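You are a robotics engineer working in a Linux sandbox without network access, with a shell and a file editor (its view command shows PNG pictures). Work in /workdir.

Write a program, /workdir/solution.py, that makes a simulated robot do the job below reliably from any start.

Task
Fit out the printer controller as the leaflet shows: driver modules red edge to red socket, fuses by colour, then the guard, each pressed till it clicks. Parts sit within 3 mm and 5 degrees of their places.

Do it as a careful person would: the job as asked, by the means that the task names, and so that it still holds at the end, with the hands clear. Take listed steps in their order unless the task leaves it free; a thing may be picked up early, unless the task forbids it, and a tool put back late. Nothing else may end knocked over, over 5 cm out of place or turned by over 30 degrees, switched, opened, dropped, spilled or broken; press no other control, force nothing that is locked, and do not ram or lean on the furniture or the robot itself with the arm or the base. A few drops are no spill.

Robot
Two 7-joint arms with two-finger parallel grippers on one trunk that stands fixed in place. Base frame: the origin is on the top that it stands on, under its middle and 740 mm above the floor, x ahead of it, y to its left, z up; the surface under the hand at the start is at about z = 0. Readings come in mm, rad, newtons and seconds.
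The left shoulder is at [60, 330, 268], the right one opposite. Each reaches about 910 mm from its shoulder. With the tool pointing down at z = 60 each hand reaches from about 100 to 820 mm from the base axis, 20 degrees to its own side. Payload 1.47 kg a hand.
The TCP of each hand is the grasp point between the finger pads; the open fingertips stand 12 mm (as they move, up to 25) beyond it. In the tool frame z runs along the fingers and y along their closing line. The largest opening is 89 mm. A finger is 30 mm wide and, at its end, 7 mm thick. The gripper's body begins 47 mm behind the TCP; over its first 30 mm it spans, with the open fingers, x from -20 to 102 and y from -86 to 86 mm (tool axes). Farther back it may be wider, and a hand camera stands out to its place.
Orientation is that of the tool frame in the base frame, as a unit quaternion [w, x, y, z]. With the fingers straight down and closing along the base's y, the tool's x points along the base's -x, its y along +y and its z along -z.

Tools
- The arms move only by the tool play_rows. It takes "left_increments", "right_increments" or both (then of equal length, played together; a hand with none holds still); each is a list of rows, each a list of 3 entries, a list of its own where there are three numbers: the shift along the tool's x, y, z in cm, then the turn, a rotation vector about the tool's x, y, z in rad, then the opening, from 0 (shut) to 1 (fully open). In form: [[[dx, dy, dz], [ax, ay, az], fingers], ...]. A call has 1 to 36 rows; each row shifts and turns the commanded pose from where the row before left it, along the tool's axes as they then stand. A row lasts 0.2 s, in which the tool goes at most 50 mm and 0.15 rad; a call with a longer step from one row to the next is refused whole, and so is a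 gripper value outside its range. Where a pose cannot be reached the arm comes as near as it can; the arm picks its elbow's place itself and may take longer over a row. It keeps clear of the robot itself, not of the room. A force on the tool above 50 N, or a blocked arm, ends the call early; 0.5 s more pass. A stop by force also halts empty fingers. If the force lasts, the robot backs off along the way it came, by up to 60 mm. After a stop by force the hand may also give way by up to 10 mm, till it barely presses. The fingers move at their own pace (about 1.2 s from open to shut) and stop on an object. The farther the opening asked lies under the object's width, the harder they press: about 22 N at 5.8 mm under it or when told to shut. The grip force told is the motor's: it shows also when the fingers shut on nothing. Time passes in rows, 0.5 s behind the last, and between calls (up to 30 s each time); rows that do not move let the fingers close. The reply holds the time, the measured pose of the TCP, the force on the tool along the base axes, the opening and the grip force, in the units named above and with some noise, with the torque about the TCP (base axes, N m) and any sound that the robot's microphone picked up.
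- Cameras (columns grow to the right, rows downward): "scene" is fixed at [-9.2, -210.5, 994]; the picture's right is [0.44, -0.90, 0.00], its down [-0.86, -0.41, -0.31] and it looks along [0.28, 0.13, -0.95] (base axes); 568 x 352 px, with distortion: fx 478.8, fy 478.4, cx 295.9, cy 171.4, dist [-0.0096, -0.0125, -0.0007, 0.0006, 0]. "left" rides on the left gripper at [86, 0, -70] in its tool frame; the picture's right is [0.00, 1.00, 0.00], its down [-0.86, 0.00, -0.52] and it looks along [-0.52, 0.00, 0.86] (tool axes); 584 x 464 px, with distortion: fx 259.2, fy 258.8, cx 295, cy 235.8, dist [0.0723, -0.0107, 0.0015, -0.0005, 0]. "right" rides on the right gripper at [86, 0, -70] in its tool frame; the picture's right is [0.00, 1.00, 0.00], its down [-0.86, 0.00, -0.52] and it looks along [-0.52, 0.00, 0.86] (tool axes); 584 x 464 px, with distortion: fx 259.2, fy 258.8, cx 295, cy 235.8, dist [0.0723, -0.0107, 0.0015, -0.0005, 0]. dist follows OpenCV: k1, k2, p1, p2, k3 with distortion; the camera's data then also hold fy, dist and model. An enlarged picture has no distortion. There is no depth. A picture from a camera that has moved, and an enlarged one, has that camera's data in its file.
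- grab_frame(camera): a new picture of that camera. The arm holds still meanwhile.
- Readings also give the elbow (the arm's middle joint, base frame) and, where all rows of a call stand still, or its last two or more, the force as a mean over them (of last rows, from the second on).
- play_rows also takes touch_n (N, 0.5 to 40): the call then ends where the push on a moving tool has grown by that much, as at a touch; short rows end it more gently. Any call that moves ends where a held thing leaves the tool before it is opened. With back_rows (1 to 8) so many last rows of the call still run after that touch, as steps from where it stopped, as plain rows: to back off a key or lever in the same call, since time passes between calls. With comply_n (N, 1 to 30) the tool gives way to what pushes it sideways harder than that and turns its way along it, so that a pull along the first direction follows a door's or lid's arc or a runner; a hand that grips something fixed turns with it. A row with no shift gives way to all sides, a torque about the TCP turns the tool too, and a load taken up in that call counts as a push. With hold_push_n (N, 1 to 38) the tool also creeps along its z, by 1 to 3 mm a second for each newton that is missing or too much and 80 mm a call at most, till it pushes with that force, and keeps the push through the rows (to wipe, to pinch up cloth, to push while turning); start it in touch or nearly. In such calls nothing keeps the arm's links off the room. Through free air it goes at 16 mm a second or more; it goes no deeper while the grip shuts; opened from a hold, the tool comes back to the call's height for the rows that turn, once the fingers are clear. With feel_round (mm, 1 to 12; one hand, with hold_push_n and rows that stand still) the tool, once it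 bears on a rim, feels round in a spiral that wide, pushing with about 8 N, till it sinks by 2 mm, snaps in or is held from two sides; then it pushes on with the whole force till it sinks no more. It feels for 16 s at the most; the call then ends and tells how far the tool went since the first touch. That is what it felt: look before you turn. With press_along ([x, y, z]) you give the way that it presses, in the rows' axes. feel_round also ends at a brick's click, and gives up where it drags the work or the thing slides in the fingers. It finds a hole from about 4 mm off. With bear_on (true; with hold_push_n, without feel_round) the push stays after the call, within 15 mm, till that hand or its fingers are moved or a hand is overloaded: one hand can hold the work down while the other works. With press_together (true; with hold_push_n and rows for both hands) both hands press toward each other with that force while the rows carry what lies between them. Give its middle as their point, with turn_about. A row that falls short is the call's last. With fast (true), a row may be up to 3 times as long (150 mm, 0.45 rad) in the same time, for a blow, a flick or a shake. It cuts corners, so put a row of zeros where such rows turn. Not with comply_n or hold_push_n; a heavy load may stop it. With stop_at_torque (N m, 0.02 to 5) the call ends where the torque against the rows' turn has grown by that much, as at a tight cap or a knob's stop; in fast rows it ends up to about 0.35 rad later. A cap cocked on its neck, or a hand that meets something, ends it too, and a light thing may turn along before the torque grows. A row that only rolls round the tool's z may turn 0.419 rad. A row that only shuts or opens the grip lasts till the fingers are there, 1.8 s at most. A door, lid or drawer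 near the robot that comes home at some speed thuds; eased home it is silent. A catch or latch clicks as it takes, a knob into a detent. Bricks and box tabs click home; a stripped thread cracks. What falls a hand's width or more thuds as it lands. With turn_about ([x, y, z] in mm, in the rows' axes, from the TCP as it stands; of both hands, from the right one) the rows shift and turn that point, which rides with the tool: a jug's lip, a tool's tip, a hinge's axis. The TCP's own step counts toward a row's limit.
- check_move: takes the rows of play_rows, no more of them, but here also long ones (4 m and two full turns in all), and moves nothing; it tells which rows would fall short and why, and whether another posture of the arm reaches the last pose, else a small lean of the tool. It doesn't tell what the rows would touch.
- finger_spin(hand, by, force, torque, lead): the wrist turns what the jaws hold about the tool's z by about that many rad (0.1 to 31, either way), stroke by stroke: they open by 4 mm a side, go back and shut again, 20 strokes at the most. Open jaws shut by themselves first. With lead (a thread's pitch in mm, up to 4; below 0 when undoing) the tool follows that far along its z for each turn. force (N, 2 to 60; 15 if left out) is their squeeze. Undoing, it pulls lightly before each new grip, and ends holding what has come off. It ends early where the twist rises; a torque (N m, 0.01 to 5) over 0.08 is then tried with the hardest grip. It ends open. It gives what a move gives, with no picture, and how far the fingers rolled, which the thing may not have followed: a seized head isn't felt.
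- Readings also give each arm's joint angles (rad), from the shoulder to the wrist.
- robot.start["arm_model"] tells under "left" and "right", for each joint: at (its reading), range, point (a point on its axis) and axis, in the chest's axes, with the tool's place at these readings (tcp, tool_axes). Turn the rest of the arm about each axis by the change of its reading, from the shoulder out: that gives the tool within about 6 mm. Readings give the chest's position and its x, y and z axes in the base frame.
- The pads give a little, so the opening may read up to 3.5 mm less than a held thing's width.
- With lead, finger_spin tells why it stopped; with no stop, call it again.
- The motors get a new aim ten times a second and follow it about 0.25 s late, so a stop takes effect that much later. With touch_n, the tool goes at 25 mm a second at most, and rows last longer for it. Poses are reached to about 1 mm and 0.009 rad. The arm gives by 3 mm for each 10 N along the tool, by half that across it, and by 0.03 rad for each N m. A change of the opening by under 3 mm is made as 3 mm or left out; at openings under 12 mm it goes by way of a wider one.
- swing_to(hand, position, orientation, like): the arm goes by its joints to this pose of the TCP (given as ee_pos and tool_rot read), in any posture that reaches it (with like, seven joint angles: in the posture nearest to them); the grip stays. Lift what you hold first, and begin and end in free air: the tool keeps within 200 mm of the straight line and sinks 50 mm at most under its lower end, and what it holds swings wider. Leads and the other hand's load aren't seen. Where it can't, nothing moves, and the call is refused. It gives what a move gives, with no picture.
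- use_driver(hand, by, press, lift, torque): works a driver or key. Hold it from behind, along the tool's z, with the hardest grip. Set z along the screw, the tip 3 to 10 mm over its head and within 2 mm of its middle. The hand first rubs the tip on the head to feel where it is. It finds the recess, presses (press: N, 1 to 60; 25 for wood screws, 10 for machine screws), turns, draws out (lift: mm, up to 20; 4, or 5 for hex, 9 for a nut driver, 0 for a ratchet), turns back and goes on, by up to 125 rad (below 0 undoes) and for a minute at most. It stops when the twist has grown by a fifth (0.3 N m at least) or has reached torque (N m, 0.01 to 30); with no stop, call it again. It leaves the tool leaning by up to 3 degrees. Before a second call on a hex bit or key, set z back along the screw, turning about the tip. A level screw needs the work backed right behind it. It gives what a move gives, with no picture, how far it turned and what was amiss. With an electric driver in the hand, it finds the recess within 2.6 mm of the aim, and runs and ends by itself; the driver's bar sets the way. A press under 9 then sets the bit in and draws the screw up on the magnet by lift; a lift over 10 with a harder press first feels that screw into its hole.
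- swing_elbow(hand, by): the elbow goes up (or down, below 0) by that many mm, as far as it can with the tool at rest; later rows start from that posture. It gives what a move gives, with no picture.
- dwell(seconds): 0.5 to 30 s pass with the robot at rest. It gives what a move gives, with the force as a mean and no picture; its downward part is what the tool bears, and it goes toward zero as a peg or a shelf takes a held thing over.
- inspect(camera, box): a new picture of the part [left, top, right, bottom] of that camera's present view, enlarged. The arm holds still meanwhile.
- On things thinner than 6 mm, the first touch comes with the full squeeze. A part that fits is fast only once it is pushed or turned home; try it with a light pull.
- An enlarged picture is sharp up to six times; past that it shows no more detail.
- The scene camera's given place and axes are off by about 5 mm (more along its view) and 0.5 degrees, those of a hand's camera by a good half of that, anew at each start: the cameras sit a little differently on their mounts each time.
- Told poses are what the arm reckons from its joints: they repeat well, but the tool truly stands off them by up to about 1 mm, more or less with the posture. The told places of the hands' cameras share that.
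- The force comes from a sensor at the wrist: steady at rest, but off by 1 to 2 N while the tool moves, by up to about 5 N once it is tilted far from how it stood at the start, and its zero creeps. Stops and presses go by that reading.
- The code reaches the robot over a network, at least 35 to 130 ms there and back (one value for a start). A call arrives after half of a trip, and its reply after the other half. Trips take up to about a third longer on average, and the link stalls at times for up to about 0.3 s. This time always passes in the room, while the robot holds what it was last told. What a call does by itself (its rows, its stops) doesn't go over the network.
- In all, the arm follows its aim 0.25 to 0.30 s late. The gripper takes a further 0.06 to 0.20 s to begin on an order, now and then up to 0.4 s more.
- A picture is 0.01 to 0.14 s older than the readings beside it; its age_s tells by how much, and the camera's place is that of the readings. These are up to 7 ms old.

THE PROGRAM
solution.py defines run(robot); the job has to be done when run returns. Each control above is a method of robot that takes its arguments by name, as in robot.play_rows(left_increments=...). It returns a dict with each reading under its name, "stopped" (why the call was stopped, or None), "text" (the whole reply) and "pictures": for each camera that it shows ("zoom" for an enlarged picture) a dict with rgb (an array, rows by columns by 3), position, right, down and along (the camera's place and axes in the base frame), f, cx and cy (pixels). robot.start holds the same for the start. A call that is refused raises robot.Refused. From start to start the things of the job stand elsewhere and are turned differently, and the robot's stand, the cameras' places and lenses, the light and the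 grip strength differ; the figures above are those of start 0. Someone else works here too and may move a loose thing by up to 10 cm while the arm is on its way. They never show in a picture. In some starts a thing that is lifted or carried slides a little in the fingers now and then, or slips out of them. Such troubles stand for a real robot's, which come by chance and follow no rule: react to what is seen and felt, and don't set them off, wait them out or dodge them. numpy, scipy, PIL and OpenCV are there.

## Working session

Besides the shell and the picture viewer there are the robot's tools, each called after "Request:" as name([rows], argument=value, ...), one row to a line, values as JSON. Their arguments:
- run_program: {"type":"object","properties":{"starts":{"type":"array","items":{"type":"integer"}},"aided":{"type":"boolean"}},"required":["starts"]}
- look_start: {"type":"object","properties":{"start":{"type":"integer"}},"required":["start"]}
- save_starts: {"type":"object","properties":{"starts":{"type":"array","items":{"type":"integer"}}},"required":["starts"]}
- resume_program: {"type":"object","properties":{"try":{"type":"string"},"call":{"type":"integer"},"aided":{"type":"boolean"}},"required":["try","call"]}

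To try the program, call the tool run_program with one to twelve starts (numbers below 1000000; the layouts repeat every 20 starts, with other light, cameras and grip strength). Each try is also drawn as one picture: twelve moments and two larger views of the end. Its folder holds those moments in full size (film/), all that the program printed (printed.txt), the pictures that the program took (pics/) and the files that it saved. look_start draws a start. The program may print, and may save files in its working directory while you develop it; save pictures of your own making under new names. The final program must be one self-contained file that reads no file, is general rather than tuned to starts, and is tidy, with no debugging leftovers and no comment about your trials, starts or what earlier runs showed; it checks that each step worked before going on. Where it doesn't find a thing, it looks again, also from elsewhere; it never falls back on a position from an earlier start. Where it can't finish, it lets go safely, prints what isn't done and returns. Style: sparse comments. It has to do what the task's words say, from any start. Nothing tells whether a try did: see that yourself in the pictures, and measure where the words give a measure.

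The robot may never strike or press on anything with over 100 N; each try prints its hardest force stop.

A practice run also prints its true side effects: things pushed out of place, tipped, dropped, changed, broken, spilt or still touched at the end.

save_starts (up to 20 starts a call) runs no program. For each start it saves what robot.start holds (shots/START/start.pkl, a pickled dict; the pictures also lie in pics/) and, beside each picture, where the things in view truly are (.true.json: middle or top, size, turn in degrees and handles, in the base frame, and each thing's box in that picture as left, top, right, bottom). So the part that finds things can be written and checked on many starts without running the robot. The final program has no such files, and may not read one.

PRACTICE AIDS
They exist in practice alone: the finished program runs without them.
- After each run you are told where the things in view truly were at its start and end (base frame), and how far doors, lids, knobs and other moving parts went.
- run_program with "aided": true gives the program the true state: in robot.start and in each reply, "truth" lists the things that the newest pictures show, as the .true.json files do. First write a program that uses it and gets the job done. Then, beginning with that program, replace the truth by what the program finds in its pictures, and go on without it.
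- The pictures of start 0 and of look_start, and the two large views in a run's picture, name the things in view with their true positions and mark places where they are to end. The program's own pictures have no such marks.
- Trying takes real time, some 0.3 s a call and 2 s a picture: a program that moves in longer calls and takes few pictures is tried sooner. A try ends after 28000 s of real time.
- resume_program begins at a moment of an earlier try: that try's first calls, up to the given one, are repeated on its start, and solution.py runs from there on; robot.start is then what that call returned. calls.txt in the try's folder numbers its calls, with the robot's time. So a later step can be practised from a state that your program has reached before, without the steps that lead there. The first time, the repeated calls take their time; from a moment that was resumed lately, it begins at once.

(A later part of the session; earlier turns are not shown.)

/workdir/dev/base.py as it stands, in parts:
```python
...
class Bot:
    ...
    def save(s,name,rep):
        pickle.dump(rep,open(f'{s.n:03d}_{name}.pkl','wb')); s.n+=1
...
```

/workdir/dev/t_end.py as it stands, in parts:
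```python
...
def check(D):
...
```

View /workdir/v/final_cmp.png

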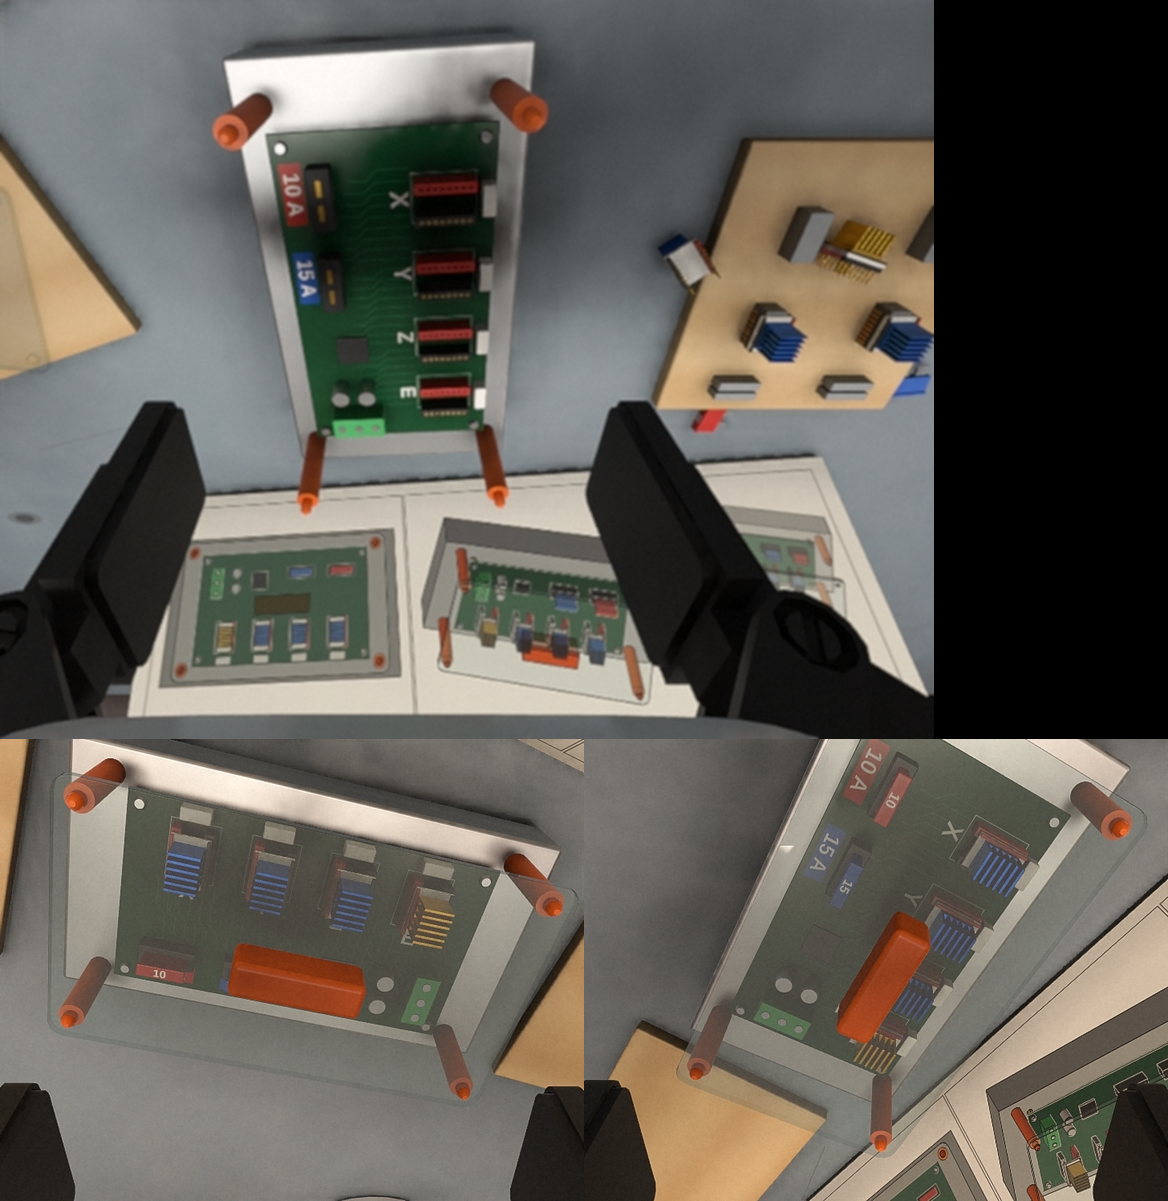

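Request:
run_program(starts=[312,313,314,315,316,317,318,319,4521,77770,123455,900016])

```text
start 312: the program ran to its end; ended at 2252 s after 1236 calls; force stops 0; side effects: none; picture: runs/050_start312/film.png
truly, at the start (base frame, mm): printer controller middle [265.0, -109.0, 40.0], turned -88.0 degrees; blue driver module middle [293.0, 225.0, 7.0], turned 17.0 degrees; blue driver module middle [189.0, 67.0, 10.0], turned -165.0 degrees; blue driver module middle [298.0, 26.0, 10.0], turned -111.0 degrees; gold driver module middle [203.0, 113.0, 12.0], turned -178.0 degrees; red blade fuse middle [365.0, 67.0, 11.0], turned -118.0 degrees; blue blade fuse middle [347.0, 107.0, 11.0], turned -164.0 degrees; board guard middle [290.0, -363.0, 20.0], turned -110.0 degrees; controller leaflet middle [511.0, 35.0, 133.0], turned -95.0 degrees; module board middle [290.0, 115.0, 10.0], turned -90.0 degrees; guard board middle [257.0, -336.0, 5.0], turned -76.0 degrees
truly, at the end (base frame, mm): printer controller middle [265.0, -109.0, 40.0], turned -88.0 degrees; blue driver module middle [285.0, -60.0, 53.0], turned -88.0 degrees; blue driver module middle [287.0, -92.0, 53.0], turned -88.0 degrees; blue driver module middle [288.0, -124.0, 53.0], turned -87.0 degrees; gold driver module middle [289.0, -155.0, 53.0], turned -87.0 degrees; red blade fuse middle [239.0, -58.0, 51.0], turned 93.0 degrees; blue blade fuse middle [241.0, -94.0, 51.0], turned 92.0 degrees; board guard middle [265.0, -109.0, 83.0], turned -88.0 degrees
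trying again: the left arm was stopped: stopped in row 13 (left hand): the held thing left the tool; the commanded pose is now the measured one
trying again: the blue module is no longer where it was
trying again: the left arm was stopped: stopped in row 36 (left hand): the held thing left the tool; the commanded pose is now the measured one
trying again: the left arm was stopped: stopped in row 16 (left hand): the held thing left the tool; the commanded pose is now the measured one
All parts and the guard are home.

start 313: the program ran to its end; ended at 1585 s after 929 calls; force stops 0; side effects: none; picture: runs/050_start313/film.png
truly, at the start (base frame, mm): printer controller middle [296.0, -168.0, 40.0], turned -20.0 degrees; blue driver module middle [295.0, 95.0, 12.0], turned 124.0 degrees; blue driver module middle [233.0, -2.0, 16.0], turned 130.0 degrees; blue driver module middle [305.0, -15.0, 22.0], turned -90.0 degrees; gold driver module middle [263.0, 76.0, 16.0], turned -115.0 degrees; red blade fuse middle [341.0, -36.0, 11.0], turned -9.0 degrees; blue blade fuse middle [345.0, 45.0, 20.0], turned -90.0 degrees; board guard middle [225.0, -423.0, 20.0], turned -41.0 degrees; controller leaflet middle [520.0, -190.0, 133.0], turned -90.0 degrees; module board middle [290.0, 15.0, 10.0], turned -90.0 degrees; guard board middle [261.0, -479.0, 5.0], turned -109.0 degrees
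truly, at the end (base frame, mm): printer controller middle [296.0, -168.0, 40.0], turned -20.0 degrees; blue driver module middle [319.0, -153.0, 53.0], turned -20.0 degrees; blue driver module middle [289.0, -142.0, 55.0], turned -21.0 degrees; blue driver module middle [259.0, -131.0, 53.0], turned -20.0 degrees; gold driver module middle [349.0, -164.0, 53.0], turned -20.0 degrees; red blade fuse middle [239.0, -172.0, 51.0], turned 160.0 degrees; blue blade fuse middle [273.0, -185.0, 51.0], turned 160.0 degrees; board guard middle [296.0, -168.0, 83.0], turned -20.0 degrees; guard board middle [261.0, -479.0, 5.0], turned -109.0 degrees
trying again: the blue fuse has left the fingers
trying again: the blue fuse is not in its seat
trying again: the right arm was stopped: stopped in row 7 (right hand): the held thing left the tool; the commanded pose is now the measured one
trying again: the right arm was stopped: stopped in row 4 (right hand): the held thing left the tool; the commanded pose is now the measured one
All parts and the guard are home.

start 314: the program ran to its end; ended at 2373 s after 1338 calls; force stops 0; side effects: none; picture: runs/050_start314/film.png
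truly, at the start (base frame, mm): printer controller middle [266.0, -101.0, 40.0], turned -85.0 degrees; blue driver module middle [305.0, 145.0, 22.0], turned -90.0 degrees; blue driver module middle [283.0, 36.0, 11.0], turned -126.0 degrees; blue driver module middle [329.0, 103.0, 16.0], turned -148.0 degrees; gold driver module middle [241.0, 121.0, 16.0], turned -78.0 degrees; red blade fuse middle [359.0, 60.0, 11.0], turned -66.0 degrees; blue blade fuse middle [374.0, 167.0, 7.0], turned -161.0 degrees; board guard middle [329.0, -368.0, 20.0], turned -92.0 degrees; controller leaflet middle [512.0, -111.0, 133.0], turned -89.0 degrees; module board middle [290.0, 115.0, 10.0], turned -90.0 degrees; guard board middle [287.0, -329.0, 5.0], turned -96.0 degrees
truly, at the end (base frame, mm): printer controller middle [266.0, -102.0, 40.0], turned -85.0 degrees; blue driver module middle [284.0, -52.0, 53.0], turned -85.0 degrees; blue driver module middle [287.0, -84.0, 53.0], turned -85.0 degrees; blue driver module middle [289.0, -116.0, 53.0], turned -85.0 degrees; gold driver module middle [292.0, -148.0, 53.0], turned -85.0 degrees; red blade fuse middle [238.0, -52.0, 52.0], turned -86.0 degrees; blue blade fuse middle [241.0, -88.0, 51.0], turned 95.0 degrees; board guard middle [266.0, -102.0, 83.0], turned 95.0 degrees
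trying again: the left arm was stopped: stopped in row 7 (left hand): the force on the tool changed by as much as was asked; the commanded pose now lies on the row's line, as far along as the tool got
trying again: the left arm was stopped: stopped in row 19 (left hand): the held thing left the tool; the commanded pose is now the measured one
All parts and the guard are home.

start 315: the program ran to its end; ended at 2204 s after 1201 calls; force stops 0; side effects: none; picture: runs/050_start315/film.png
truly, at the start (base frame, mm): printer controller middle [216.0, -192.0, 40.0], turned -88.0 degrees; blue driver module middle [255.0, 45.0, 22.0], turned -90.0 degrees; blue driver module middle [176.0, -82.0, 10.0], turned -68.0 degrees; blue driver module middle [250.0, -72.0, 10.0], turned -83.0 degrees; gold driver module middle [205.0, 45.0, 22.0], turned -90.0 degrees; red blade fuse middle [275.0, 20.0, 11.0], turned 28.0 degrees; blue blade fuse middle [295.0, 45.0, 20.0], turned -90.0 degrees; board guard middle [246.0, -459.0, 20.0], turned -85.0 degrees; controller leaflet middle [458.0, -179.0, 133.0], turned -91.0 degrees; guard board middle [267.0, -416.0, 5.0], turned -95.0 degrees; module board middle [240.0, 15.0, 10.0], turned -90.0 degrees; folded cleaning cloth middle [890.0, 210.0, 130.0], turned 180.0 degrees
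truly, at the end (base frame, mm): printer controller middle [216.0, -192.0, 40.0], turned -88.0 degrees; blue driver module middle [237.0, -143.0, 53.0], turned -88.0 degrees; blue driver module middle [238.0, -207.0, 53.0], turned -88.0 degrees; blue driver module middle [237.0, -175.0, 53.0], turned -88.0 degrees; gold driver module middle [239.0, -239.0, 53.0], turned -88.0 degrees; red blade fuse middle [190.0, -140.0, 51.0], turned 92.0 degrees; blue blade fuse middle [191.0, -177.0, 51.0], turned -88.0 degrees; board guard middle [216.0, -192.0, 83.0], turned 92.0 degrees; guard board middle [267.0, -416.0, 5.0], turned -95.0 degrees
trying again: the left arm was stopped: stopped in row 19 (left hand): the held thing left the tool; the commanded pose is now the measured one
trying again: the left arm was stopped: stopped in row 7 (left hand): the held thing left the tool; the commanded pose is now the measured one
trying again: the left arm was stopped: stopped in row 18 (left hand): the held thing left the tool; the commanded pose is now the measured one
trying again: the left arm was stopped: stopped in row 11 (left hand): the held thing left the tool; the commanded pose is now the measured one
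trying again: the red fuse is no longer where it was
trying again: the orange guard does not lie in the fingers as it should
trying again: the orange guard does not lie in the fingers as it should
trying again: the orange guard does not lie in the fingers as it should
All parts and the guard are home.

start 316: the program ran to its end; ended at 1389 s after 766 calls; force stops 0; side effects: none; picture: runs/050_start316/film.png
truly, at the start (base frame, mm): printer controller middle [268.0, -71.0, 40.0], turned -167.0 degrees; blue driver module middle [297.0, 136.0, 22.0], turned -84.0 degrees; blue driver module middle [230.0, 42.0, 16.0], turned 72.0 degrees; blue driver module middle [322.0, 55.0, 16.0], turned 31.0 degrees; gold driver module middle [224.0, 149.0, 16.0], turned -68.0 degrees; red blade fuse middle [377.0, 78.0, 2.0], turned -157.0 degrees; blue blade fuse middle [359.0, 176.0, 8.0], turned 49.0 degrees; board guard middle [281.0, -271.0, 20.0], turned 97.0 degrees; controller leaflet middle [493.0, -130.0, 133.0], turned -90.0 degrees; guard board middle [273.0, -290.0, 5.0], turned -93.0 degrees; module board middle [285.0, 105.0, 10.0], turned -84.0 degrees
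truly, at the end (base frame, mm): printer controller middle [268.0, -71.0, 40.0], turned -167.0 degrees; blue driver module middle [320.0, -81.0, 53.0], turned -167.0 degrees; blue driver module middle [289.0, -88.0, 53.0], turned -167.0 degrees; blue driver module middle [257.0, -96.0, 53.0], turned -167.0 degrees; gold driver module middle [226.0, -103.0, 53.0], turned -167.0 degrees; red blade fuse middle [313.0, -35.0, 51.0], turned 13.0 degrees; blue blade fuse middle [278.0, -44.0, 51.0], turned 13.0 degrees; board guard middle [268.0, -71.0, 83.0], turned 13.0 degrees
All parts and the guard are home.

start 317: the program ran to its end; ended at 2159 s after 1206 calls; force stops 0; side effects: none; picture: runs/050_start317/film.png
truly, at the start (base frame, mm): printer controller middle [242.0, -90.0, 40.0], turned -100.0 degrees; blue driver module middle [265.0, 140.0, 22.0], turned -92.0 degrees; blue driver module middle [184.0, 85.0, 16.0], turned -111.0 degrees; blue driver module middle [240.0, 76.0, 16.0], turned -69.0 degrees; gold driver module middle [236.0, 173.0, 16.0], turned -174.0 degrees; red blade fuse middle [298.0, 102.0, 11.0], turned -92.0 degrees; blue blade fuse middle [305.0, 178.0, 7.0], turned 178.0 degrees; board guard middle [239.0, -375.0, 20.0], turned -59.0 degrees; controller leaflet middle [471.0, -114.0, 133.0], turned -94.0 degrees; module board middle [249.0, 110.0, 10.0], turned -92.0 degrees; guard board middle [216.0, -330.0, 5.0], turned -82.0 degrees
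truly, at the end (base frame, mm): printer controller middle [241.0, -91.0, 40.0], turned -100.0 degrees; blue driver module middle [271.0, -47.0, 53.0], turned -100.0 degrees; blue driver module middle [266.0, -79.0, 53.0], turned -100.0 degrees; blue driver module middle [261.0, -110.0, 54.0], turned -100.0 degrees; gold driver module middle [255.0, -142.0, 53.0], turned -100.0 degrees; red blade fuse middle [226.0, -35.0, 51.0], turned -100.0 degrees; blue blade fuse middle [220.0, -71.0, 51.0], turned -100.0 degrees; board guard middle [241.0, -91.0, 83.0], turned 80.0 degrees
trying again: the fingers met something on their way to the red fuse
trying again: the fuse does not go into the stand
trying again: the fuse does not go into the stand
trying again: the fuse does not go into the stand
All parts and the guard are home.

start 318: the program ran to its end; ended at 1616 s after 912 calls; force stops 0; side effects: none; picture: runs/050_start318/film.png
truly, at the start (base frame, mm): printer controller middle [299.0, -87.0, 40.0], turned -102.0 degrees; blue driver module middle [294.0, 171.0, 16.0], turned -65.0 degrees; blue driver module middle [226.0, 102.0, 16.0], turned 87.0 degrees; blue driver module middle [285.0, 101.0, 16.0], turned 143.0 degrees; gold driver module middle [255.0, 145.0, 22.0], turned -90.0 degrees; red blade fuse middle [345.0, 85.0, 20.0], turned -90.0 degrees; blue blade fuse middle [393.0, 124.0, 2.0], turned -90.0 degrees; board guard middle [262.0, -400.0, 20.0], turned 2.0 degrees; controller leaflet middle [489.0, -144.0, 133.0], turned -90.0 degrees; module board middle [290.0, 115.0, 10.0], turned -90.0 degrees
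truly, at the end (base frame, mm): printer controller middle [298.0, -87.0, 40.0], turned -102.0 degrees; blue driver module middle [323.0, -76.0, 53.0], turned -102.0 degrees; blue driver module middle [330.0, -45.0, 53.0], turned -102.0 degrees; blue driver module middle [317.0, -107.0, 53.0], turned -102.0 degrees; gold driver module middle [310.0, -139.0, 53.0], turned -102.0 degrees; red blade fuse middle [285.0, -32.0, 51.0], turned -102.0 degrees; blue blade fuse middle [278.0, -67.0, 51.0], turned -102.0 degrees; board guard middle [298.0, -87.0, 83.0], turned 78.0 degrees; guard board middle [286.0, -364.0, 5.0], turned -98.0 degrees
trying again: the part is not where it was set down
All parts and the guard are home.

start 319: the program ran to its end; ended at 1777 s after 951 calls; force stops 0; side effects: none; picture: runs/050_start319/film.png
truly, at the start (base frame, mm): printer controller middle [279.0, -65.0, 40.0], turned -176.0 degrees; blue driver module middle [324.0, 206.0, 7.0], turned 70.0 degrees; blue driver module middle [224.0, 89.0, 16.0], turned -11.0 degrees; blue driver module middle [302.0, 76.0, 22.0], turned -94.0 degrees; gold driver module middle [204.0, 145.0, 11.0], turned 166.0 degrees; red blade fuse middle [340.0, 104.0, 11.0], turned -98.0 degrees; blue blade fuse middle [389.0, 132.0, 2.0], turned -171.0 degrees; board guard middle [279.0, -308.0, 20.0], turned 120.0 degrees; controller leaflet middle [523.0, -79.0, 133.0], turned -82.0 degrees; module board middle [289.0, 107.0, 10.0], turned -94.0 degrees
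truly, at the end (base frame, mm): printer controller middle [279.0, -65.0, 40.0], turned -176.0 degrees; blue driver module middle [297.0, -85.0, 53.0], turned -176.0 degrees; blue driver module middle [265.0, -88.0, 53.0], turned -176.0 degrees; blue driver module middle [329.0, -83.0, 53.0], turned -176.0 degrees; gold driver module middle [233.0, -90.0, 53.0], turned -176.0 degrees; red blade fuse middle [329.0, -37.0, 51.0], turned -176.0 degrees; blue blade fuse middle [294.0, -40.0, 51.0], turned -176.0 degrees; board guard middle [279.0, -65.0, 83.0], turned -176.0 degrees; guard board middle [274.0, -370.0, 5.0], turned -96.0 degrees
trying again: the fingers met something on their way to the red fuse
trying again: the left arm was stopped: stopped in row 18 (left hand): the held thing left the tool; the commanded pose is now the measured one
trying again: the blue fuse is no longer where it was
All parts and the guard are home.

start 4521: the program ran to its end; ended at 1561 s after 876 calls; force stops 0; side effects: none; picture: runs/050_start4521/film.png
truly, at the start (base frame, mm): printer controller middle [227.0, -151.0, 40.0], turned 3.0 degrees; blue driver module middle [255.0, 95.0, 22.0], turned -90.0 degrees; blue driver module middle [220.0, -13.0, 12.0], turned -49.0 degrees; blue driver module middle [255.0, 35.0, 22.0], turned -90.0 degrees; gold driver module middle [212.0, 59.0, 16.0], turned 162.0 degrees; red blade fuse middle [328.0, 41.0, 2.0], turned -7.0 degrees; blue blade fuse middle [299.0, 142.0, 2.0], turned 97.0 degrees; board guard middle [221.0, -416.0, 20.0], turned 81.0 degrees; controller leaflet middle [473.0, -85.0, 133.0], turned -85.0 degrees; module board middle [240.0, 65.0, 10.0], turned -90.0 degrees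; guard board middle [240.0, -395.0, 5.0], turned -70.0 degrees
truly, at the end (base frame, mm): printer controller middle [227.0, -151.0, 40.0], turned 3.0 degrees; blue driver module middle [210.0, -130.0, 53.0], turned 3.0 degrees; blue driver module middle [242.0, -128.0, 53.0], turned 3.0 degrees; blue driver module middle [178.0, -132.0, 53.0], turned 3.0 degrees; gold driver module middle [274.0, -127.0, 53.0], turned 3.0 degrees; red blade fuse middle [176.0, -178.0, 51.0], turned -177.0 degrees; blue blade fuse middle [213.0, -176.0, 51.0], turned 3.0 degrees; board guard middle [227.0, -151.0, 83.0], turned 3.0 degrees; guard board middle [240.0, -395.0, 5.0], turned -70.0 degrees
trying again: the right arm was stopped: out of reach
All parts and the guard are home.

start 77770: the program ran to its end; ended at 1804 s after 1041 calls; force stops 0; side effects: none; picture: runs/050_start77770/film.png
truly, at the start (base frame, mm): printer controller middle [203.0, -172.0, 40.0], turned 166.0 degrees; blue driver module middle [246.0, 68.0, 16.0], turned 102.0 degrees; blue driver module middle [151.0, -36.0, 12.0], turned -177.0 degrees; blue driver module middle [258.0, -67.0, 7.0], turned 101.0 degrees; gold driver module middle [153.0, 90.0, 7.0], turned -45.0 degrees; red blade fuse middle [336.0, -54.0, 2.0], turned -113.0 degrees; blue blade fuse middle [337.0, 2.0, 2.0], turned -122.0 degrees; board guard middle [197.0, -478.0, 20.0], turned -134.0 degrees; module board middle [240.0, 15.0, 10.0], turned -90.0 degrees; controller leaflet middle [471.0, -169.0, 133.0], turned -85.0 degrees; guard board middle [223.0, -387.0, 5.0], turned -71.0 degrees
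truly, at the end (base frame, mm): printer controller middle [202.0, -172.0, 40.0], turned 166.0 degrees; blue driver module middle [244.0, -205.0, 53.0], turned 166.0 degrees; blue driver module middle [212.0, -197.0, 53.0], turned 166.0 degrees; blue driver module middle [181.0, -189.0, 53.0], turned 166.0 degrees; gold driver module middle [150.0, -181.0, 53.0], turned 166.0 degrees; red blade fuse middle [259.0, -161.0, 51.0], turned 166.0 degrees; blue blade fuse middle [224.0, -152.0, 51.0], turned 167.0 degrees; board guard middle [202.0, -172.0, 83.0], turned -14.0 degrees; guard board middle [223.0, -387.0, 5.0], turned -71.0 degrees
trying again: the blue fuse has turned in the fingers
trying again: the blue fuse does not click home
All parts and the guard are home.

start 123455: the program ran to its end; ended at 1307 s after 726 calls; force stops 0; side effects: none; picture: runs/050_start123455/film.png
truly, at the start (base frame, mm): printer controller middle [216.0, -192.0, 40.0], turned -88.0 degrees; blue driver module middle [255.0, 45.0, 22.0], turned -90.0 degrees; blue driver module middle [176.0, -82.0, 10.0], turned -68.0 degrees; blue driver module middle [250.0, -72.0, 10.0], turned -83.0 degrees; gold driver module middle [205.0, 45.0, 22.0], turned -90.0 degrees; red blade fuse middle [275.0, 20.0, 11.0], turned 28.0 degrees; blue blade fuse middle [295.0, 45.0, 20.0], turned -90.0 degrees; board guard middle [246.0, -459.0, 20.0], turned -85.0 degrees; controller leaflet middle [458.0, -179.0, 133.0], turned -91.0 degrees; module board middle [240.0, 15.0, 10.0], turned -90.0 degrees; guard board middle [267.0, -416.0, 5.0], turned -95.0 degrees
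truly, at the end (base frame, mm): printer controller middle [216.0, -192.0, 40.0], turned -88.0 degrees; blue driver module middle [237.0, -143.0, 53.0], turned -88.0 degrees; blue driver module middle [238.0, -207.0, 54.0], turned -88.0 degrees; blue driver module middle [238.0, -175.0, 53.0], turned -88.0 degrees; gold driver module middle [239.0, -239.0, 54.0], turned -88.0 degrees; red blade fuse middle [190.0, -141.0, 51.0], turned 91.0 degrees; blue blade fuse middle [192.0, -177.0, 51.0], turned -88.0 degrees; board guard middle [216.0, -192.0, 83.0], turned 92.0 degrees; guard board middle [267.0, -416.0, 5.0], turned -95.0 degrees
trying again: the left arm was stopped: stopped in row 6 (left hand): the held thing left the tool; the commanded pose is now the measured one
trying again: the left arm was stopped: stopped in row 6 (left hand): the held thing left the tool; the commanded pose is now the measured one
All parts and the guard are home.

start 900016: the program ran to its end; ended at 1341 s after 771 calls; force stops 0; side effects: none; picture: runs/050_start900016/film.png
truly, at the start (base frame, mm): printer controller middle [268.0, -71.0, 40.0], turned -167.0 degrees; blue driver module middle [297.0, 136.0, 22.0], turned -84.0 degrees; blue driver module middle [230.0, 42.0, 16.0], turned 72.0 degrees; blue driver module middle [322.0, 55.0, 16.0], turned 31.0 degrees; gold driver module middle [224.0, 149.0, 16.0], turned -68.0 degrees; red blade fuse middle [377.0, 78.0, 2.0], turned -157.0 degrees; blue blade fuse middle [359.0, 176.0, 8.0], turned 49.0 degrees; board guard middle [281.0, -271.0, 20.0], turned 97.0 degrees; controller leaflet middle [493.0, -130.0, 133.0], turned -90.0 degrees; module board middle [285.0, 105.0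, 10.0], turned -84.0 degrees; guard board middle [273.0, -290.0, 5.0], turned -93.0 degrees
truly, at the end (base frame, mm): printer controller middle [268.0, -71.0, 40.0], turned -167.0 degrees; blue driver module middle [320.0, -81.0, 53.0], turned -167.0 degrees; blue driver module middle [289.0, -89.0, 53.0], turned -167.0 degrees; blue driver module middle [258.0, -96.0, 53.0], turned -167.0 degrees; gold driver module middle [226.0, -104.0, 53.0], turned -167.0 degrees; red blade fuse middle [313.0, -36.0, 51.0], turned -167.0 degrees; blue blade fuse middle [278.0, -44.0, 51.0], turned -167.0 degrees; board guard middle [268.0, -71.0, 83.0], turned 13.0 degrees
All parts and the guard are home.
```

```bash
cd /workdir/dev; cat > t_end2.py <<'EOF'
from t_end import check
check({
312: "265 -109 40 -88;285 -60 53 -88;287 -92 53 -88;288 -124 53 -87;289 -155 53 -87;239 -58 51 93;241 -94 51 92;265 -109 83 -88",
313: "296 -168 40 -20;319 -153 53 -20;289 -142 55 -21;259 -131 53 -20;349 -164 53 -20;239 -172 51 160;273 -185 51 160;296 -168 83 -20",
314: "266 -102 40 -85;284 -52 53 -85;287 -84 53 -85;289 -116 53 -85;292 -148 53 -85;238 -52 52 -86;241 -88 51 95;266 -102 83 95",
315: "216 -192 40 -88;237 -143 53 -88;238 -207 53 -88;237 -175 53 -88;239 -239 53 -88;190 -140 51 92;191 -177 51 -88;216 -192 83 92",
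316: "268 -71 40 -167;320 -81 53 -167;289 -88 53 -167;257 -96 53 -167;226 -103 53 -167;313 -35 51 13;278 -44 51 13;268 -71 83 13",
317: "241 -91 40 -100;271 -47 53 -100;266 -79 53 -100;261 -110 54 -100;255 -142 53 -100;226 -35 51 -100;220 -71 51 -100;241 -91 83 80",
318: "298 -87 40 -102;323 -76 53 -102;330 -45 53 -102;317 -107 53 -102;310 -139 53 -102;285 -32 51 -102;278 -67 51 -102;298 -87 83 78",
319: "279 -65 40 -176;297 -85 53 -176;265 -88 53 -176;329 -83 53 -176;233 -90 53 -176;329 -37 51 -176;294 -40 51 -176;279 -65 83 -176",
4521: "227 -151 40 3;210 -130 53 3;242 -128 53 3;178 -132 53 3;274 -127 53 3;176 -178 51 -177;213 -176 51 3;227 -151 83 3",
77770: "202 -172 40 166;244 -205 53 166;212 -197 53 166;181 -189 53 166;150 -181 53 166;259 -161 51 166;224 -152 51 167;202 -172 83 -14",
123455: "216 -192 40 -88;237 -143 53 -88;238 -207 54 -88;238 -175 53 -88;239 -239 54 -88;190 -141 51 91;192 -177 51 -88;216 -192 83 92",
900016: "268 -71 40 -167;320 -81 53 -167;289 -89 53 -167;258 -96 53 -167;226 -104 53 -167;313 -36 51 -167;278 -44 51 -167;268 -71 83 13",
})
EOF
python t_end2.py; cd ..; head -c 600 runs/050_start313/calls.txt; echo; ls runs/050_start313/pics/*.png | wc -l; ls runs/050_start313/pics/*.png | xargs -n1 basename | tr '\n' ' '; cat runs/050_start313/pics/$(ls runs/050_start313/pics | grep zoom.json | head -1); cat dev/x6.py dev/x7.py dev/x_common.py
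```

```text
312 max off 1.3 mm max turn 1 OK
313 max off 1.8 mm max turn 1 OK
314 max off 1.1 mm max turn 1 OK
315 max off 0.9 mm max turn 0 OK
316 max off 1.0 mm max turn 0 OK
317 max off 1.4 mm max turn 0 OK
318 max off 0.9 mm max turn 0 OK
319 max off 1.0 mm max turn 0 OK
4521 max off 0.7 mm max turn 0 OK
77770 max off 0.9 mm max turn 1 OK
123455 max off 1.0 mm max turn 1 OK
900016 max off 0.8 mm max turn 0 OK
1 0.1 s check_move
2 6.1 s play_rows
3 7.0 s swing_to
4 7.9 s swing_to
5 8.9 s swing_to
6 9.8 s swing_to
7 10.8 s swing_to
8 10.8 s check_move
9 13.8 s play_rows
10 13.9 s inspect
11 14.0 s inspect
12 25.3 s check_move
13 28.1 s play_rows
14 28.2 s inspect
15 28.4 s check_move
16 32.8 s play_rows
17 32.8 s inspect
18 33.0 s check_move
19 37.4 s play_rows
20 37.5 s inspect
21 37.7 s check_move
22 45.3 s play_rows
23 45.3 s inspect
24 45.4 s inspect
25 55.8 s inspect
26 56.0 s check_move
27 58.8 s play_rows
28 58.8 s inspect
29 58.9 s check_move
30 63.3 s play_rows
31 63.4 s inspect
32 65.1 s ch
193
000_left.png 000_right.png 000_scene.png 012_zoom.png 013_zoom.png 017_zoom.png 021_zoom.png 024_zoom.png 028_zoom.png 029_zoom.png 030_zoom.png 034_zoom.png 038_zoom.png 042_zoom.png 045_zoom.png 049_zoom.png 053_zoom.png 057_zoom.png 060_zoom.png 064_zoom.png 068_zoom.png 072_zoom.png 075_zoom.png 081_zoom.png 089_zoom.png 093_zoom.png 100_zoom.png 123_zoom.png 126_zoom.png 133_zoom.png 140_zoom.png 145_zoom.png 153_zoom.png 164_zoom.png 170_zoom.png 178_zoom.png 182_zoom.png 190_zoom.png 205_zoom.png 208_zoom.png 214_zoom.png 221_zoom.png 226_zoom.png 234_zoom.png 237_zoom.png 242_zoom.png 251_zoom.png 256_zoom.png 264_zoom.png 267_zoom.png 272_zoom.png 279_zoom.png 283_zoom.png 287_zoom.png 312_zoom.png 315_zoom.png 321_zoom.png 327_zoom.png 332_zoom.png 341_zoom.png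 344_zoom.png 349_zoom.png 356_zoom.png 361_zoom.png 368_zoom.png 372_zoom.png 377_zoom.png 384_zoom.png 388_zoom.png 394_zoom.png 398_zoom.png 410_zoom.png 414_zoom.png 419_zoom.png 425_zoom.png 430_zoom.png 439_zoom.png 442_zoom.png 447_zoom.png 456_zoom.png 461_zoom.png 465_zoom.png 467_zoom.png 482_zoom.png 492_zoom.png 497_zoom.png 503_zoom.png 508_zoom.png 513_zoom.png 516_zoom.png 530_zoom.png 533_zoom.png 539_zoom.png 545_zoom.png 549_zoom.png 551_zoom.png 553_zoom.png 588_zoom.png 594_zoom.png 595_zoom.png 599_zoom.png 602_zoom.png 605_zoom.png 608_zoom.png 612_zoom.png 613_zoom.png 614_zoom.png 617_zoom.png 620_zoom.png 632_zoom.png 635_zoom.png 649_zoom.png 652_zoom.png 663_zoom.png 666_zoom.png 671_zoom.png 680_zoom.png 685_zoom.png 692_zoom.png 695_zoom.png 700_zoom.png 710_zoom.png 716_zoom.png 723_zoom.png 727_zoom.png 739_zoom.png 742_zoom.png 755_zoom.png 762_zoom.png 766_zoom.png 773_zoom.png 788_zoom.png 792_zoom.png 795_zoom.png 798_zoom.png 801_zoom.png 804_zoom.png 807_zoom.png 810_zoom.png 813_zoom.png 816_zoom.png 819_zoom.png 822_zoom.png 825_zoom.png 828_zoom.png 839_zoom.png 840_zoom.png 843_zoom.png 846_zoom.png 849_zoom.png 852_zoom.png 853_zoom.png 854_zoom.png 855_zoom.png 856_zoom.png 857_zoom.png 860_zoom.png 863_zoom.png 868_zoom.png 879_zoom.png 880_zoom.png 881_zoom.png 883_zoom.png 884_zoom.png 885_zoom.png 886_zoom.png 887_zoom.png 888_zoom.png 891_zoom.png 894_zoom.png 899_zoom.png 910_zoom.png 911_zoom.png 912_zoom.png 913_zoom.png 914_zoom.png 915_zoom.png 916_zoom.png 917_zoom.png 920_zoom.png 923_zoom.png 928_zoom.png 934_zoom.png 935_zoom.png 936_zoom.png 940_zoom.png 941_zoom.png 942_zoom.png 946_zoom.png 947_zoom.png 948_zoom.png 978_zoom.png 981_zoom.png {"position": [182.2, -2.8, 400.8], "right": [-0.0436, 0.999, -0.0027],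 "down": [0.8555, 0.0388, 0.5162], "along": [0.5158, 0.0202, -0.8564], "f": 490.8, "cx": 141.6, "cy": 393.9, "age_s": 0.116}_tr=[]
def trace(cls,name,fmt=lambda a,r:''):
    f=getattr(cls,name)
    def g(self,*a,**k):
        import time
        t=time.time(); print(f'> {name} z#{_n[0]}',file=LOG)
        try: r=f(self,*a,**k)
        except Trouble as e:
            if not hasattr(e,'told'): _tr.append(str(e))
            if len(_tr)>3 and len(set(_tr[-4:]))==1 and 'seen' in _tr[-1]: print('ABORT',e); raise SystemExit
            if not hasattr(e,'told'): e.told=1; print(f'!!! TROUBLE in {name}: {e} z#{_n[0]-1}',file=LOG); state(self,f'trouble{_n[0]}')
            raise
        print(f'< {name} {time.time()-t:.0f}s {fmt(self,a,r)}',file=LOG); return r
    setattr(cls,name,g)
def spy_fn(name,fmt):
    f=globals()[name]
    def g(*a,**k):
        r=f(*a,**k); s=fmt(a,k,r)
        if s: print('   '+s+f' zoom#{_n[0]-1}',file=LOG)
        return r
    globals()[name]=g
_d=lambda a,f:f'{a[0].name} {f[1]:.2f} d={(apply(f[0],a[0].centre)-apply(a[1],a[0].centre)).round(2)} {apart(f[0],a[1])[1]:.1f}deg'
spy_fn('find_part',lambda a,k,f:f'find {a[0].name} {len(a[2])} {a[1].round()} {f[1]:.2f} {f[2]:.0f} tilt {angle(f[0][:3,2],Z):.0f}')
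spy_fn('refit',lambda a,k,f:'refit '+_d(a,f) if k.get('firmness')==3 else '')
spy_fn('track',lambda a,k,f:'track '+_d(a,f))
spy_fn('locate',lambda a,k,f:f'locate {a[0].name} {f[1]:.2f} {f[2]:.0f} {f[0][:3,3].round()}')
def fplan(j,a,r):
    state(j,f'plan{_n[0]}')
    if not r: return 'NONE'
    part,g,aim=r; l,t=j.arm.posture(part.pose@inv(g.pose))
    return f'{part.model.name} at {part.centre.round()} tilt {angle(part.pose[:3,2],Z):.0f} -> {aim[0]} axis {g.hold.axis} w {g.hold.size[g.hold.axis]} open {g.opening} lean {np.degrees(norm(l)):.0f} twist {np.degrees(t):.0f} hold at {apply(g.pose,g.hold.centre).round(1)} phi {angle(g.pose[:3,2],-Z):.0f}'
trace(Job,'plan',fplan)
for n in ('survey','pick','deliver','insert','stand_fuse','lay','calibrate','put_aside','secure','take','recover','use','drag'): trace(Job,n,lambda j,a,r:'')
trace(Job,'line_up',lambda j,a,r:f'miss {(r-j.held.pose)[:3,3].round(2)} {apart(r,j.held.pose)[1]:.1f}deg')
trace(Job,'check_held',lambda j,a,r:f'G {apply(j.held.local,j.course.grip.hold.centre).round(1)} turned {apart(j.held.local,j.course.grip.pose)[1]:.1f}')
trace(Job,'is_home',lambda j,a,r:f'{r} off {(j.fitted[a[0]].local[:3,3]-a[0]).round(2)} tilt {angle(j.fitted[a[0]].local[:3,2],Z):.1f}')
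_h=Job.height_over
def _ho(j,p):
    r=_h(j,p); print(f'   height {r:.2f}',file=LOG); return r
Job.height_over=_ho
_run=run
def run(robot):
    import time
    r=Spy(robot); t0=time.time(); jobs=[]
    init=Job.__init__
    def keep_job(j,*a): init(j,*a); jobs.append(j)
    Job.__init__=keep_job
    _run(r); j=jobs[0]
    state(j)
    print(f'{time.time()-t0:.0f}s real, {r.last["time"]:.0f}s sim, {_n[0]} pictures')


import pickle
_n=[0]
LOG=open('log.txt','w',buffering=1) if __import__('os').getcwd()!='/workdir/dev' else __import__('sys').stdout
def keep(name,obj):
    pickle.dump(obj,open(f'{_n[0]:03d}_{name}.pkl','wb')); _n[0]+=1
class Spy:
    def __init__(s,robot): s.r=robot; s.start=robot.start; s.Refused=robot.Refused; s.truth={}; s.last=robot.start; s.n=0; s.seen={}
    def __getattr__(s,k):
        def f(**a):
            r=getattr(s.r,k)(**a); s.n+=1
            if k in('inspect','grab_frame'):
                keep('zoom',dict(s.last,**r,camera=a['camera'])); s.truth=r.get('truth')
                for t in s.truth or []: s.seen[(t['name'],tuple(t['centre']))]=t
            elif k!='check_move':
                s.last=r; side='left' if 'left_increments' in a or a.get('hand')=='left' else 'right'
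                o={x:y for x,y in a.items() if 'increments' not in x}
                extra={k:v for k,v in r.items() if not k.startswith(('left','right','chest','truth','text','pictures','time','stopped','arm_model'))}
                print(f"[{s.n}] {side[0]} {len(a.get(side+'_increments',[]))} {o or ''} t={r['time']:.1f} p={r[side+'_ee_pos']} w={r[side+'_width']}/{r[side+'_grip_force']:.0f} F={r[side+'_wrist_force']} el={r[side+'_elbow'][2]:.0f} q={np.round(r[side+'_joint angles'],1).tolist()} {r['stopped'] or ''} {extra or ''}",file=LOG)
            else:
                bad=[v for x,v in r.items() if 'fall short' in x and v]
                if bad: print(f'[{s.n}] check: {str(bad)[:200]}',file=LOG)
            return r
        return f
def show(T): return f"{T[:3,3].round(2)} r{np.degrees(turn_vector(T[:3,:3])).round(2)}"
def state(j,name='state'):
    f=lambda ts:[(t.model.name,t.pose) for t in ts]
    pickle.dump(dict(big=f(j.big.values()),loose=f(j.loose),fitted=f(j.fitted.values()),mounts={a.side:(a.mount,a.gains) for a in (j.left,j.right)}),open(name+'.pkl','wb'))
NAMES={'blue module':'blue driver module','gold module':'gold driver module','red fuse':'red blade fuse','blue fuse':'blue blade fuse','orange guard':'board guard','controller':'printer controller','board':'module board','leaflet':'controller leaflet'}
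def compare(j,r):
    out=[]
    for t in j.things():
        c=apply(t.pose,corners(np.vstack([t.model.solid,t.model.glass]))).reshape(-1,3)
        l=corners(t.model.solid).reshape(-1,3); c=apply(t.pose,(l.min(0)+l.max(0))/2)
        if t.model is LEAFLET: c=apply(t.pose,[0,148.5,0])
        if t.model in (CONTROLLER,BOARD): c=t.centre
        cand=[x for x in r.seen.values() if x['name']==NAMES[t.model.name]]
        if not cand: out.append(f'{t.model.name} ?'); continue
        x=min(cand,key=lambda x:norm(c-x['centre']))
        out.append(f"{t.model.name} {(c-x['centre']).round().astype(int).tolist()} {angle(t.pose[:3,2],Z):.0f}/{x['tilt']}")
    print('; '.join(out), '| missing',[m.name for m in j.missing()])
np.set_printoptions(suppress=True)
```

```bash
cd /workdir; python - <<'EOF'
from PIL import Image, ImageDraw
def mont(ids, out, cols=4, s=0.66):
    ims=[Image.open(f'runs/050_start313/pics/{i:03d}_zoom.png').convert('RGB') for i in ids]
    w,h=int(584*s),int(464*s)
    im=Image.new('RGB',(w*cols,h*((len(ims)+cols-1)//cols)))
    for k,(i,a) in enumerate(zip(ids,ims)):
        a=a.resize((w,h),Image.LANCZOS); ImageDraw.Draw(a).text((4,4),str(i),fill='yellow'); im.paste(a,(k%cols*w,k//cols*h))
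    im.save(out)
mont([164,170,178,182,190,205,208,795,798,801,804,807],'v/a.png')
EOF
sed -n 150,200p runs/050_start313/calls.txt | tr '\n' ';'
```

```text
150 265.1 s inspect;151 265.2 s check_move;152 265.2 s check_move;153 269.6 s play_rows;154 269.7 s inspect;155 271.8 s play_rows;156 273.5 s play_rows;157 275.3 s play_rows;158 277.1 s play_rows;159 278.9 s play_rows;160 280.7 s play_rows;161 280.8 s inspect;162 282.6 s play_rows;163 283.8 s play_rows;164 285.2 s play_rows;165 286.6 s play_rows;166 287.8 s play_rows;167 289.2 s play_rows;168 290.4 s play_rows;169 291.6 s play_rows;170 299.1 s play_rows;171 300.9 s play_rows;172 302.9 s play_rows;173 302.9 s check_move;174 309.9 s play_rows;175 310.0 s inspect;176 310.1 s check_move;177 314.5 s play_rows;178 314.6 s inspect;179 323.5 s check_move;180 323.6 s check_move;181 329.0 s play_rows;182 331.0 s play_rows;183 331.0 s inspect;184 333.0 s play_rows;185 336.4 s play_rows;186 338.2 s play_rows;187 340.2 s play_rows;188 341.8 s play_rows;189 341.9 s inspect;190 342.4 s check_move;191 342.5 s check_move;192 346.9 s play_rows;193 349.1 s play_rows;194 349.1 s inspect;195 351.5 s play_rows;196 354.1 s play_rows;197 355.9 s play_rows;198 357.9 s play_rows;199 358.0 s check_move;200 360.8 s play_rows;
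```

View /workdir/v/a.png

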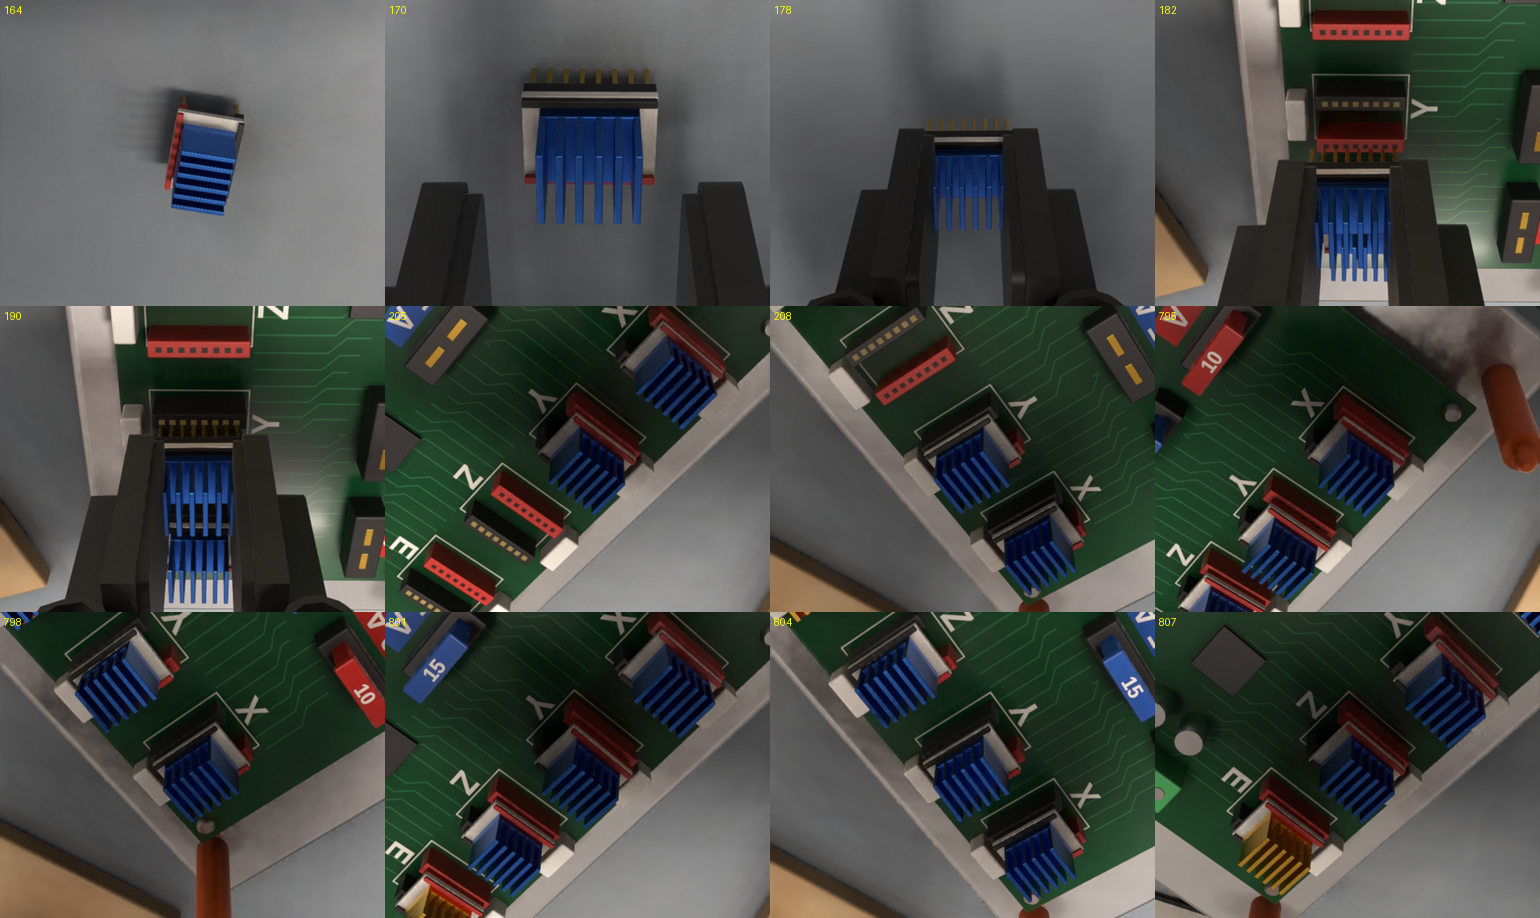

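```bash
cd /workdir; for d in runs/049_* runs/050_*; do cmp -s solution.py $d/solution.py || echo DIFF $d; done; echo "tries: $(ls -d runs/049_* runs/050_* | wc -l)"; echo "slips: $(cat runs/049_*/printed.txt runs/050_*/printed.txt | grep -c 'left the tool\|left the fingers')"; echo "tries with slips: $(grep -l 'left the tool\|left the fingers' runs/049_*/printed.txt runs/050_*/printed.txt | wc -l)"; cat runs/049_*/printed.txt runs/050_*/printed.txt | sed 's/row [0-9]*/row N/; s/\(red\|blue\|gold\|orange\) //' | cut -c1-130 | sort | uniq -c | sort -rn
```

```text
tries: 24
slips: 25
tries with slips: 11
     24 All parts and the guard are home.
     22 trying again: the left arm was stopped: stopped in row N (left hand): the held thing left the tool; the commanded pose is now the 
      6 trying again: the fuse does not go into the stand
      3 trying again: the guard does not lie in the fingers as it should
      3 trying again: the fingers met something on their way to the fuse
      2 trying again: the right arm was stopped: stopped in row N (right hand): the held thing left the tool; the commanded pose is now th
      2 trying again: the right arm was stopped: out of reach
      2 trying again: the part is not where it was set down
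      2 trying again: the module is no longer where it was
      2 trying again: the fuse is not in its seat
      2 trying again: the fuse is no longer where it was
      2 trying again: the fuse does not click home
      1 trying again: the left arm was stopped: stopped in row N (left hand): the force on the tool changed by as much as was asked; the c
      1 trying again: the fuse has turned in the fingers
      1 trying again: the fuse has left the fingers
      1 trying again: the fuse does not lie in the fingers as it should
      1 trying again: the fuse cannot be gripped where it lies
      1 trying again: the fingers did not close squarely on the fuse
      1 trying again: the board is no longer where it was
```

View /workdir/runs/050_start315/film.png

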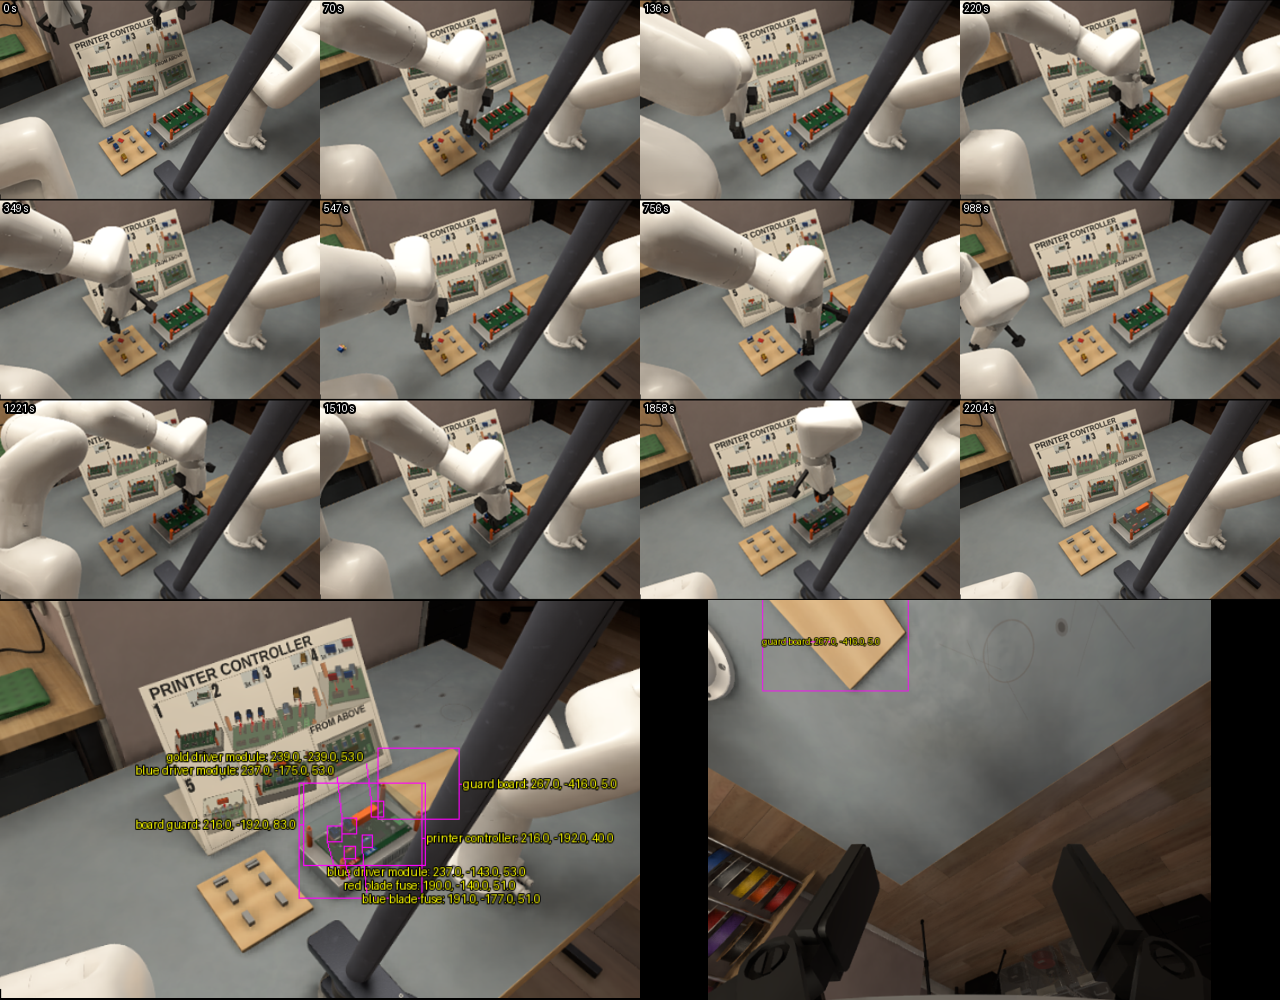

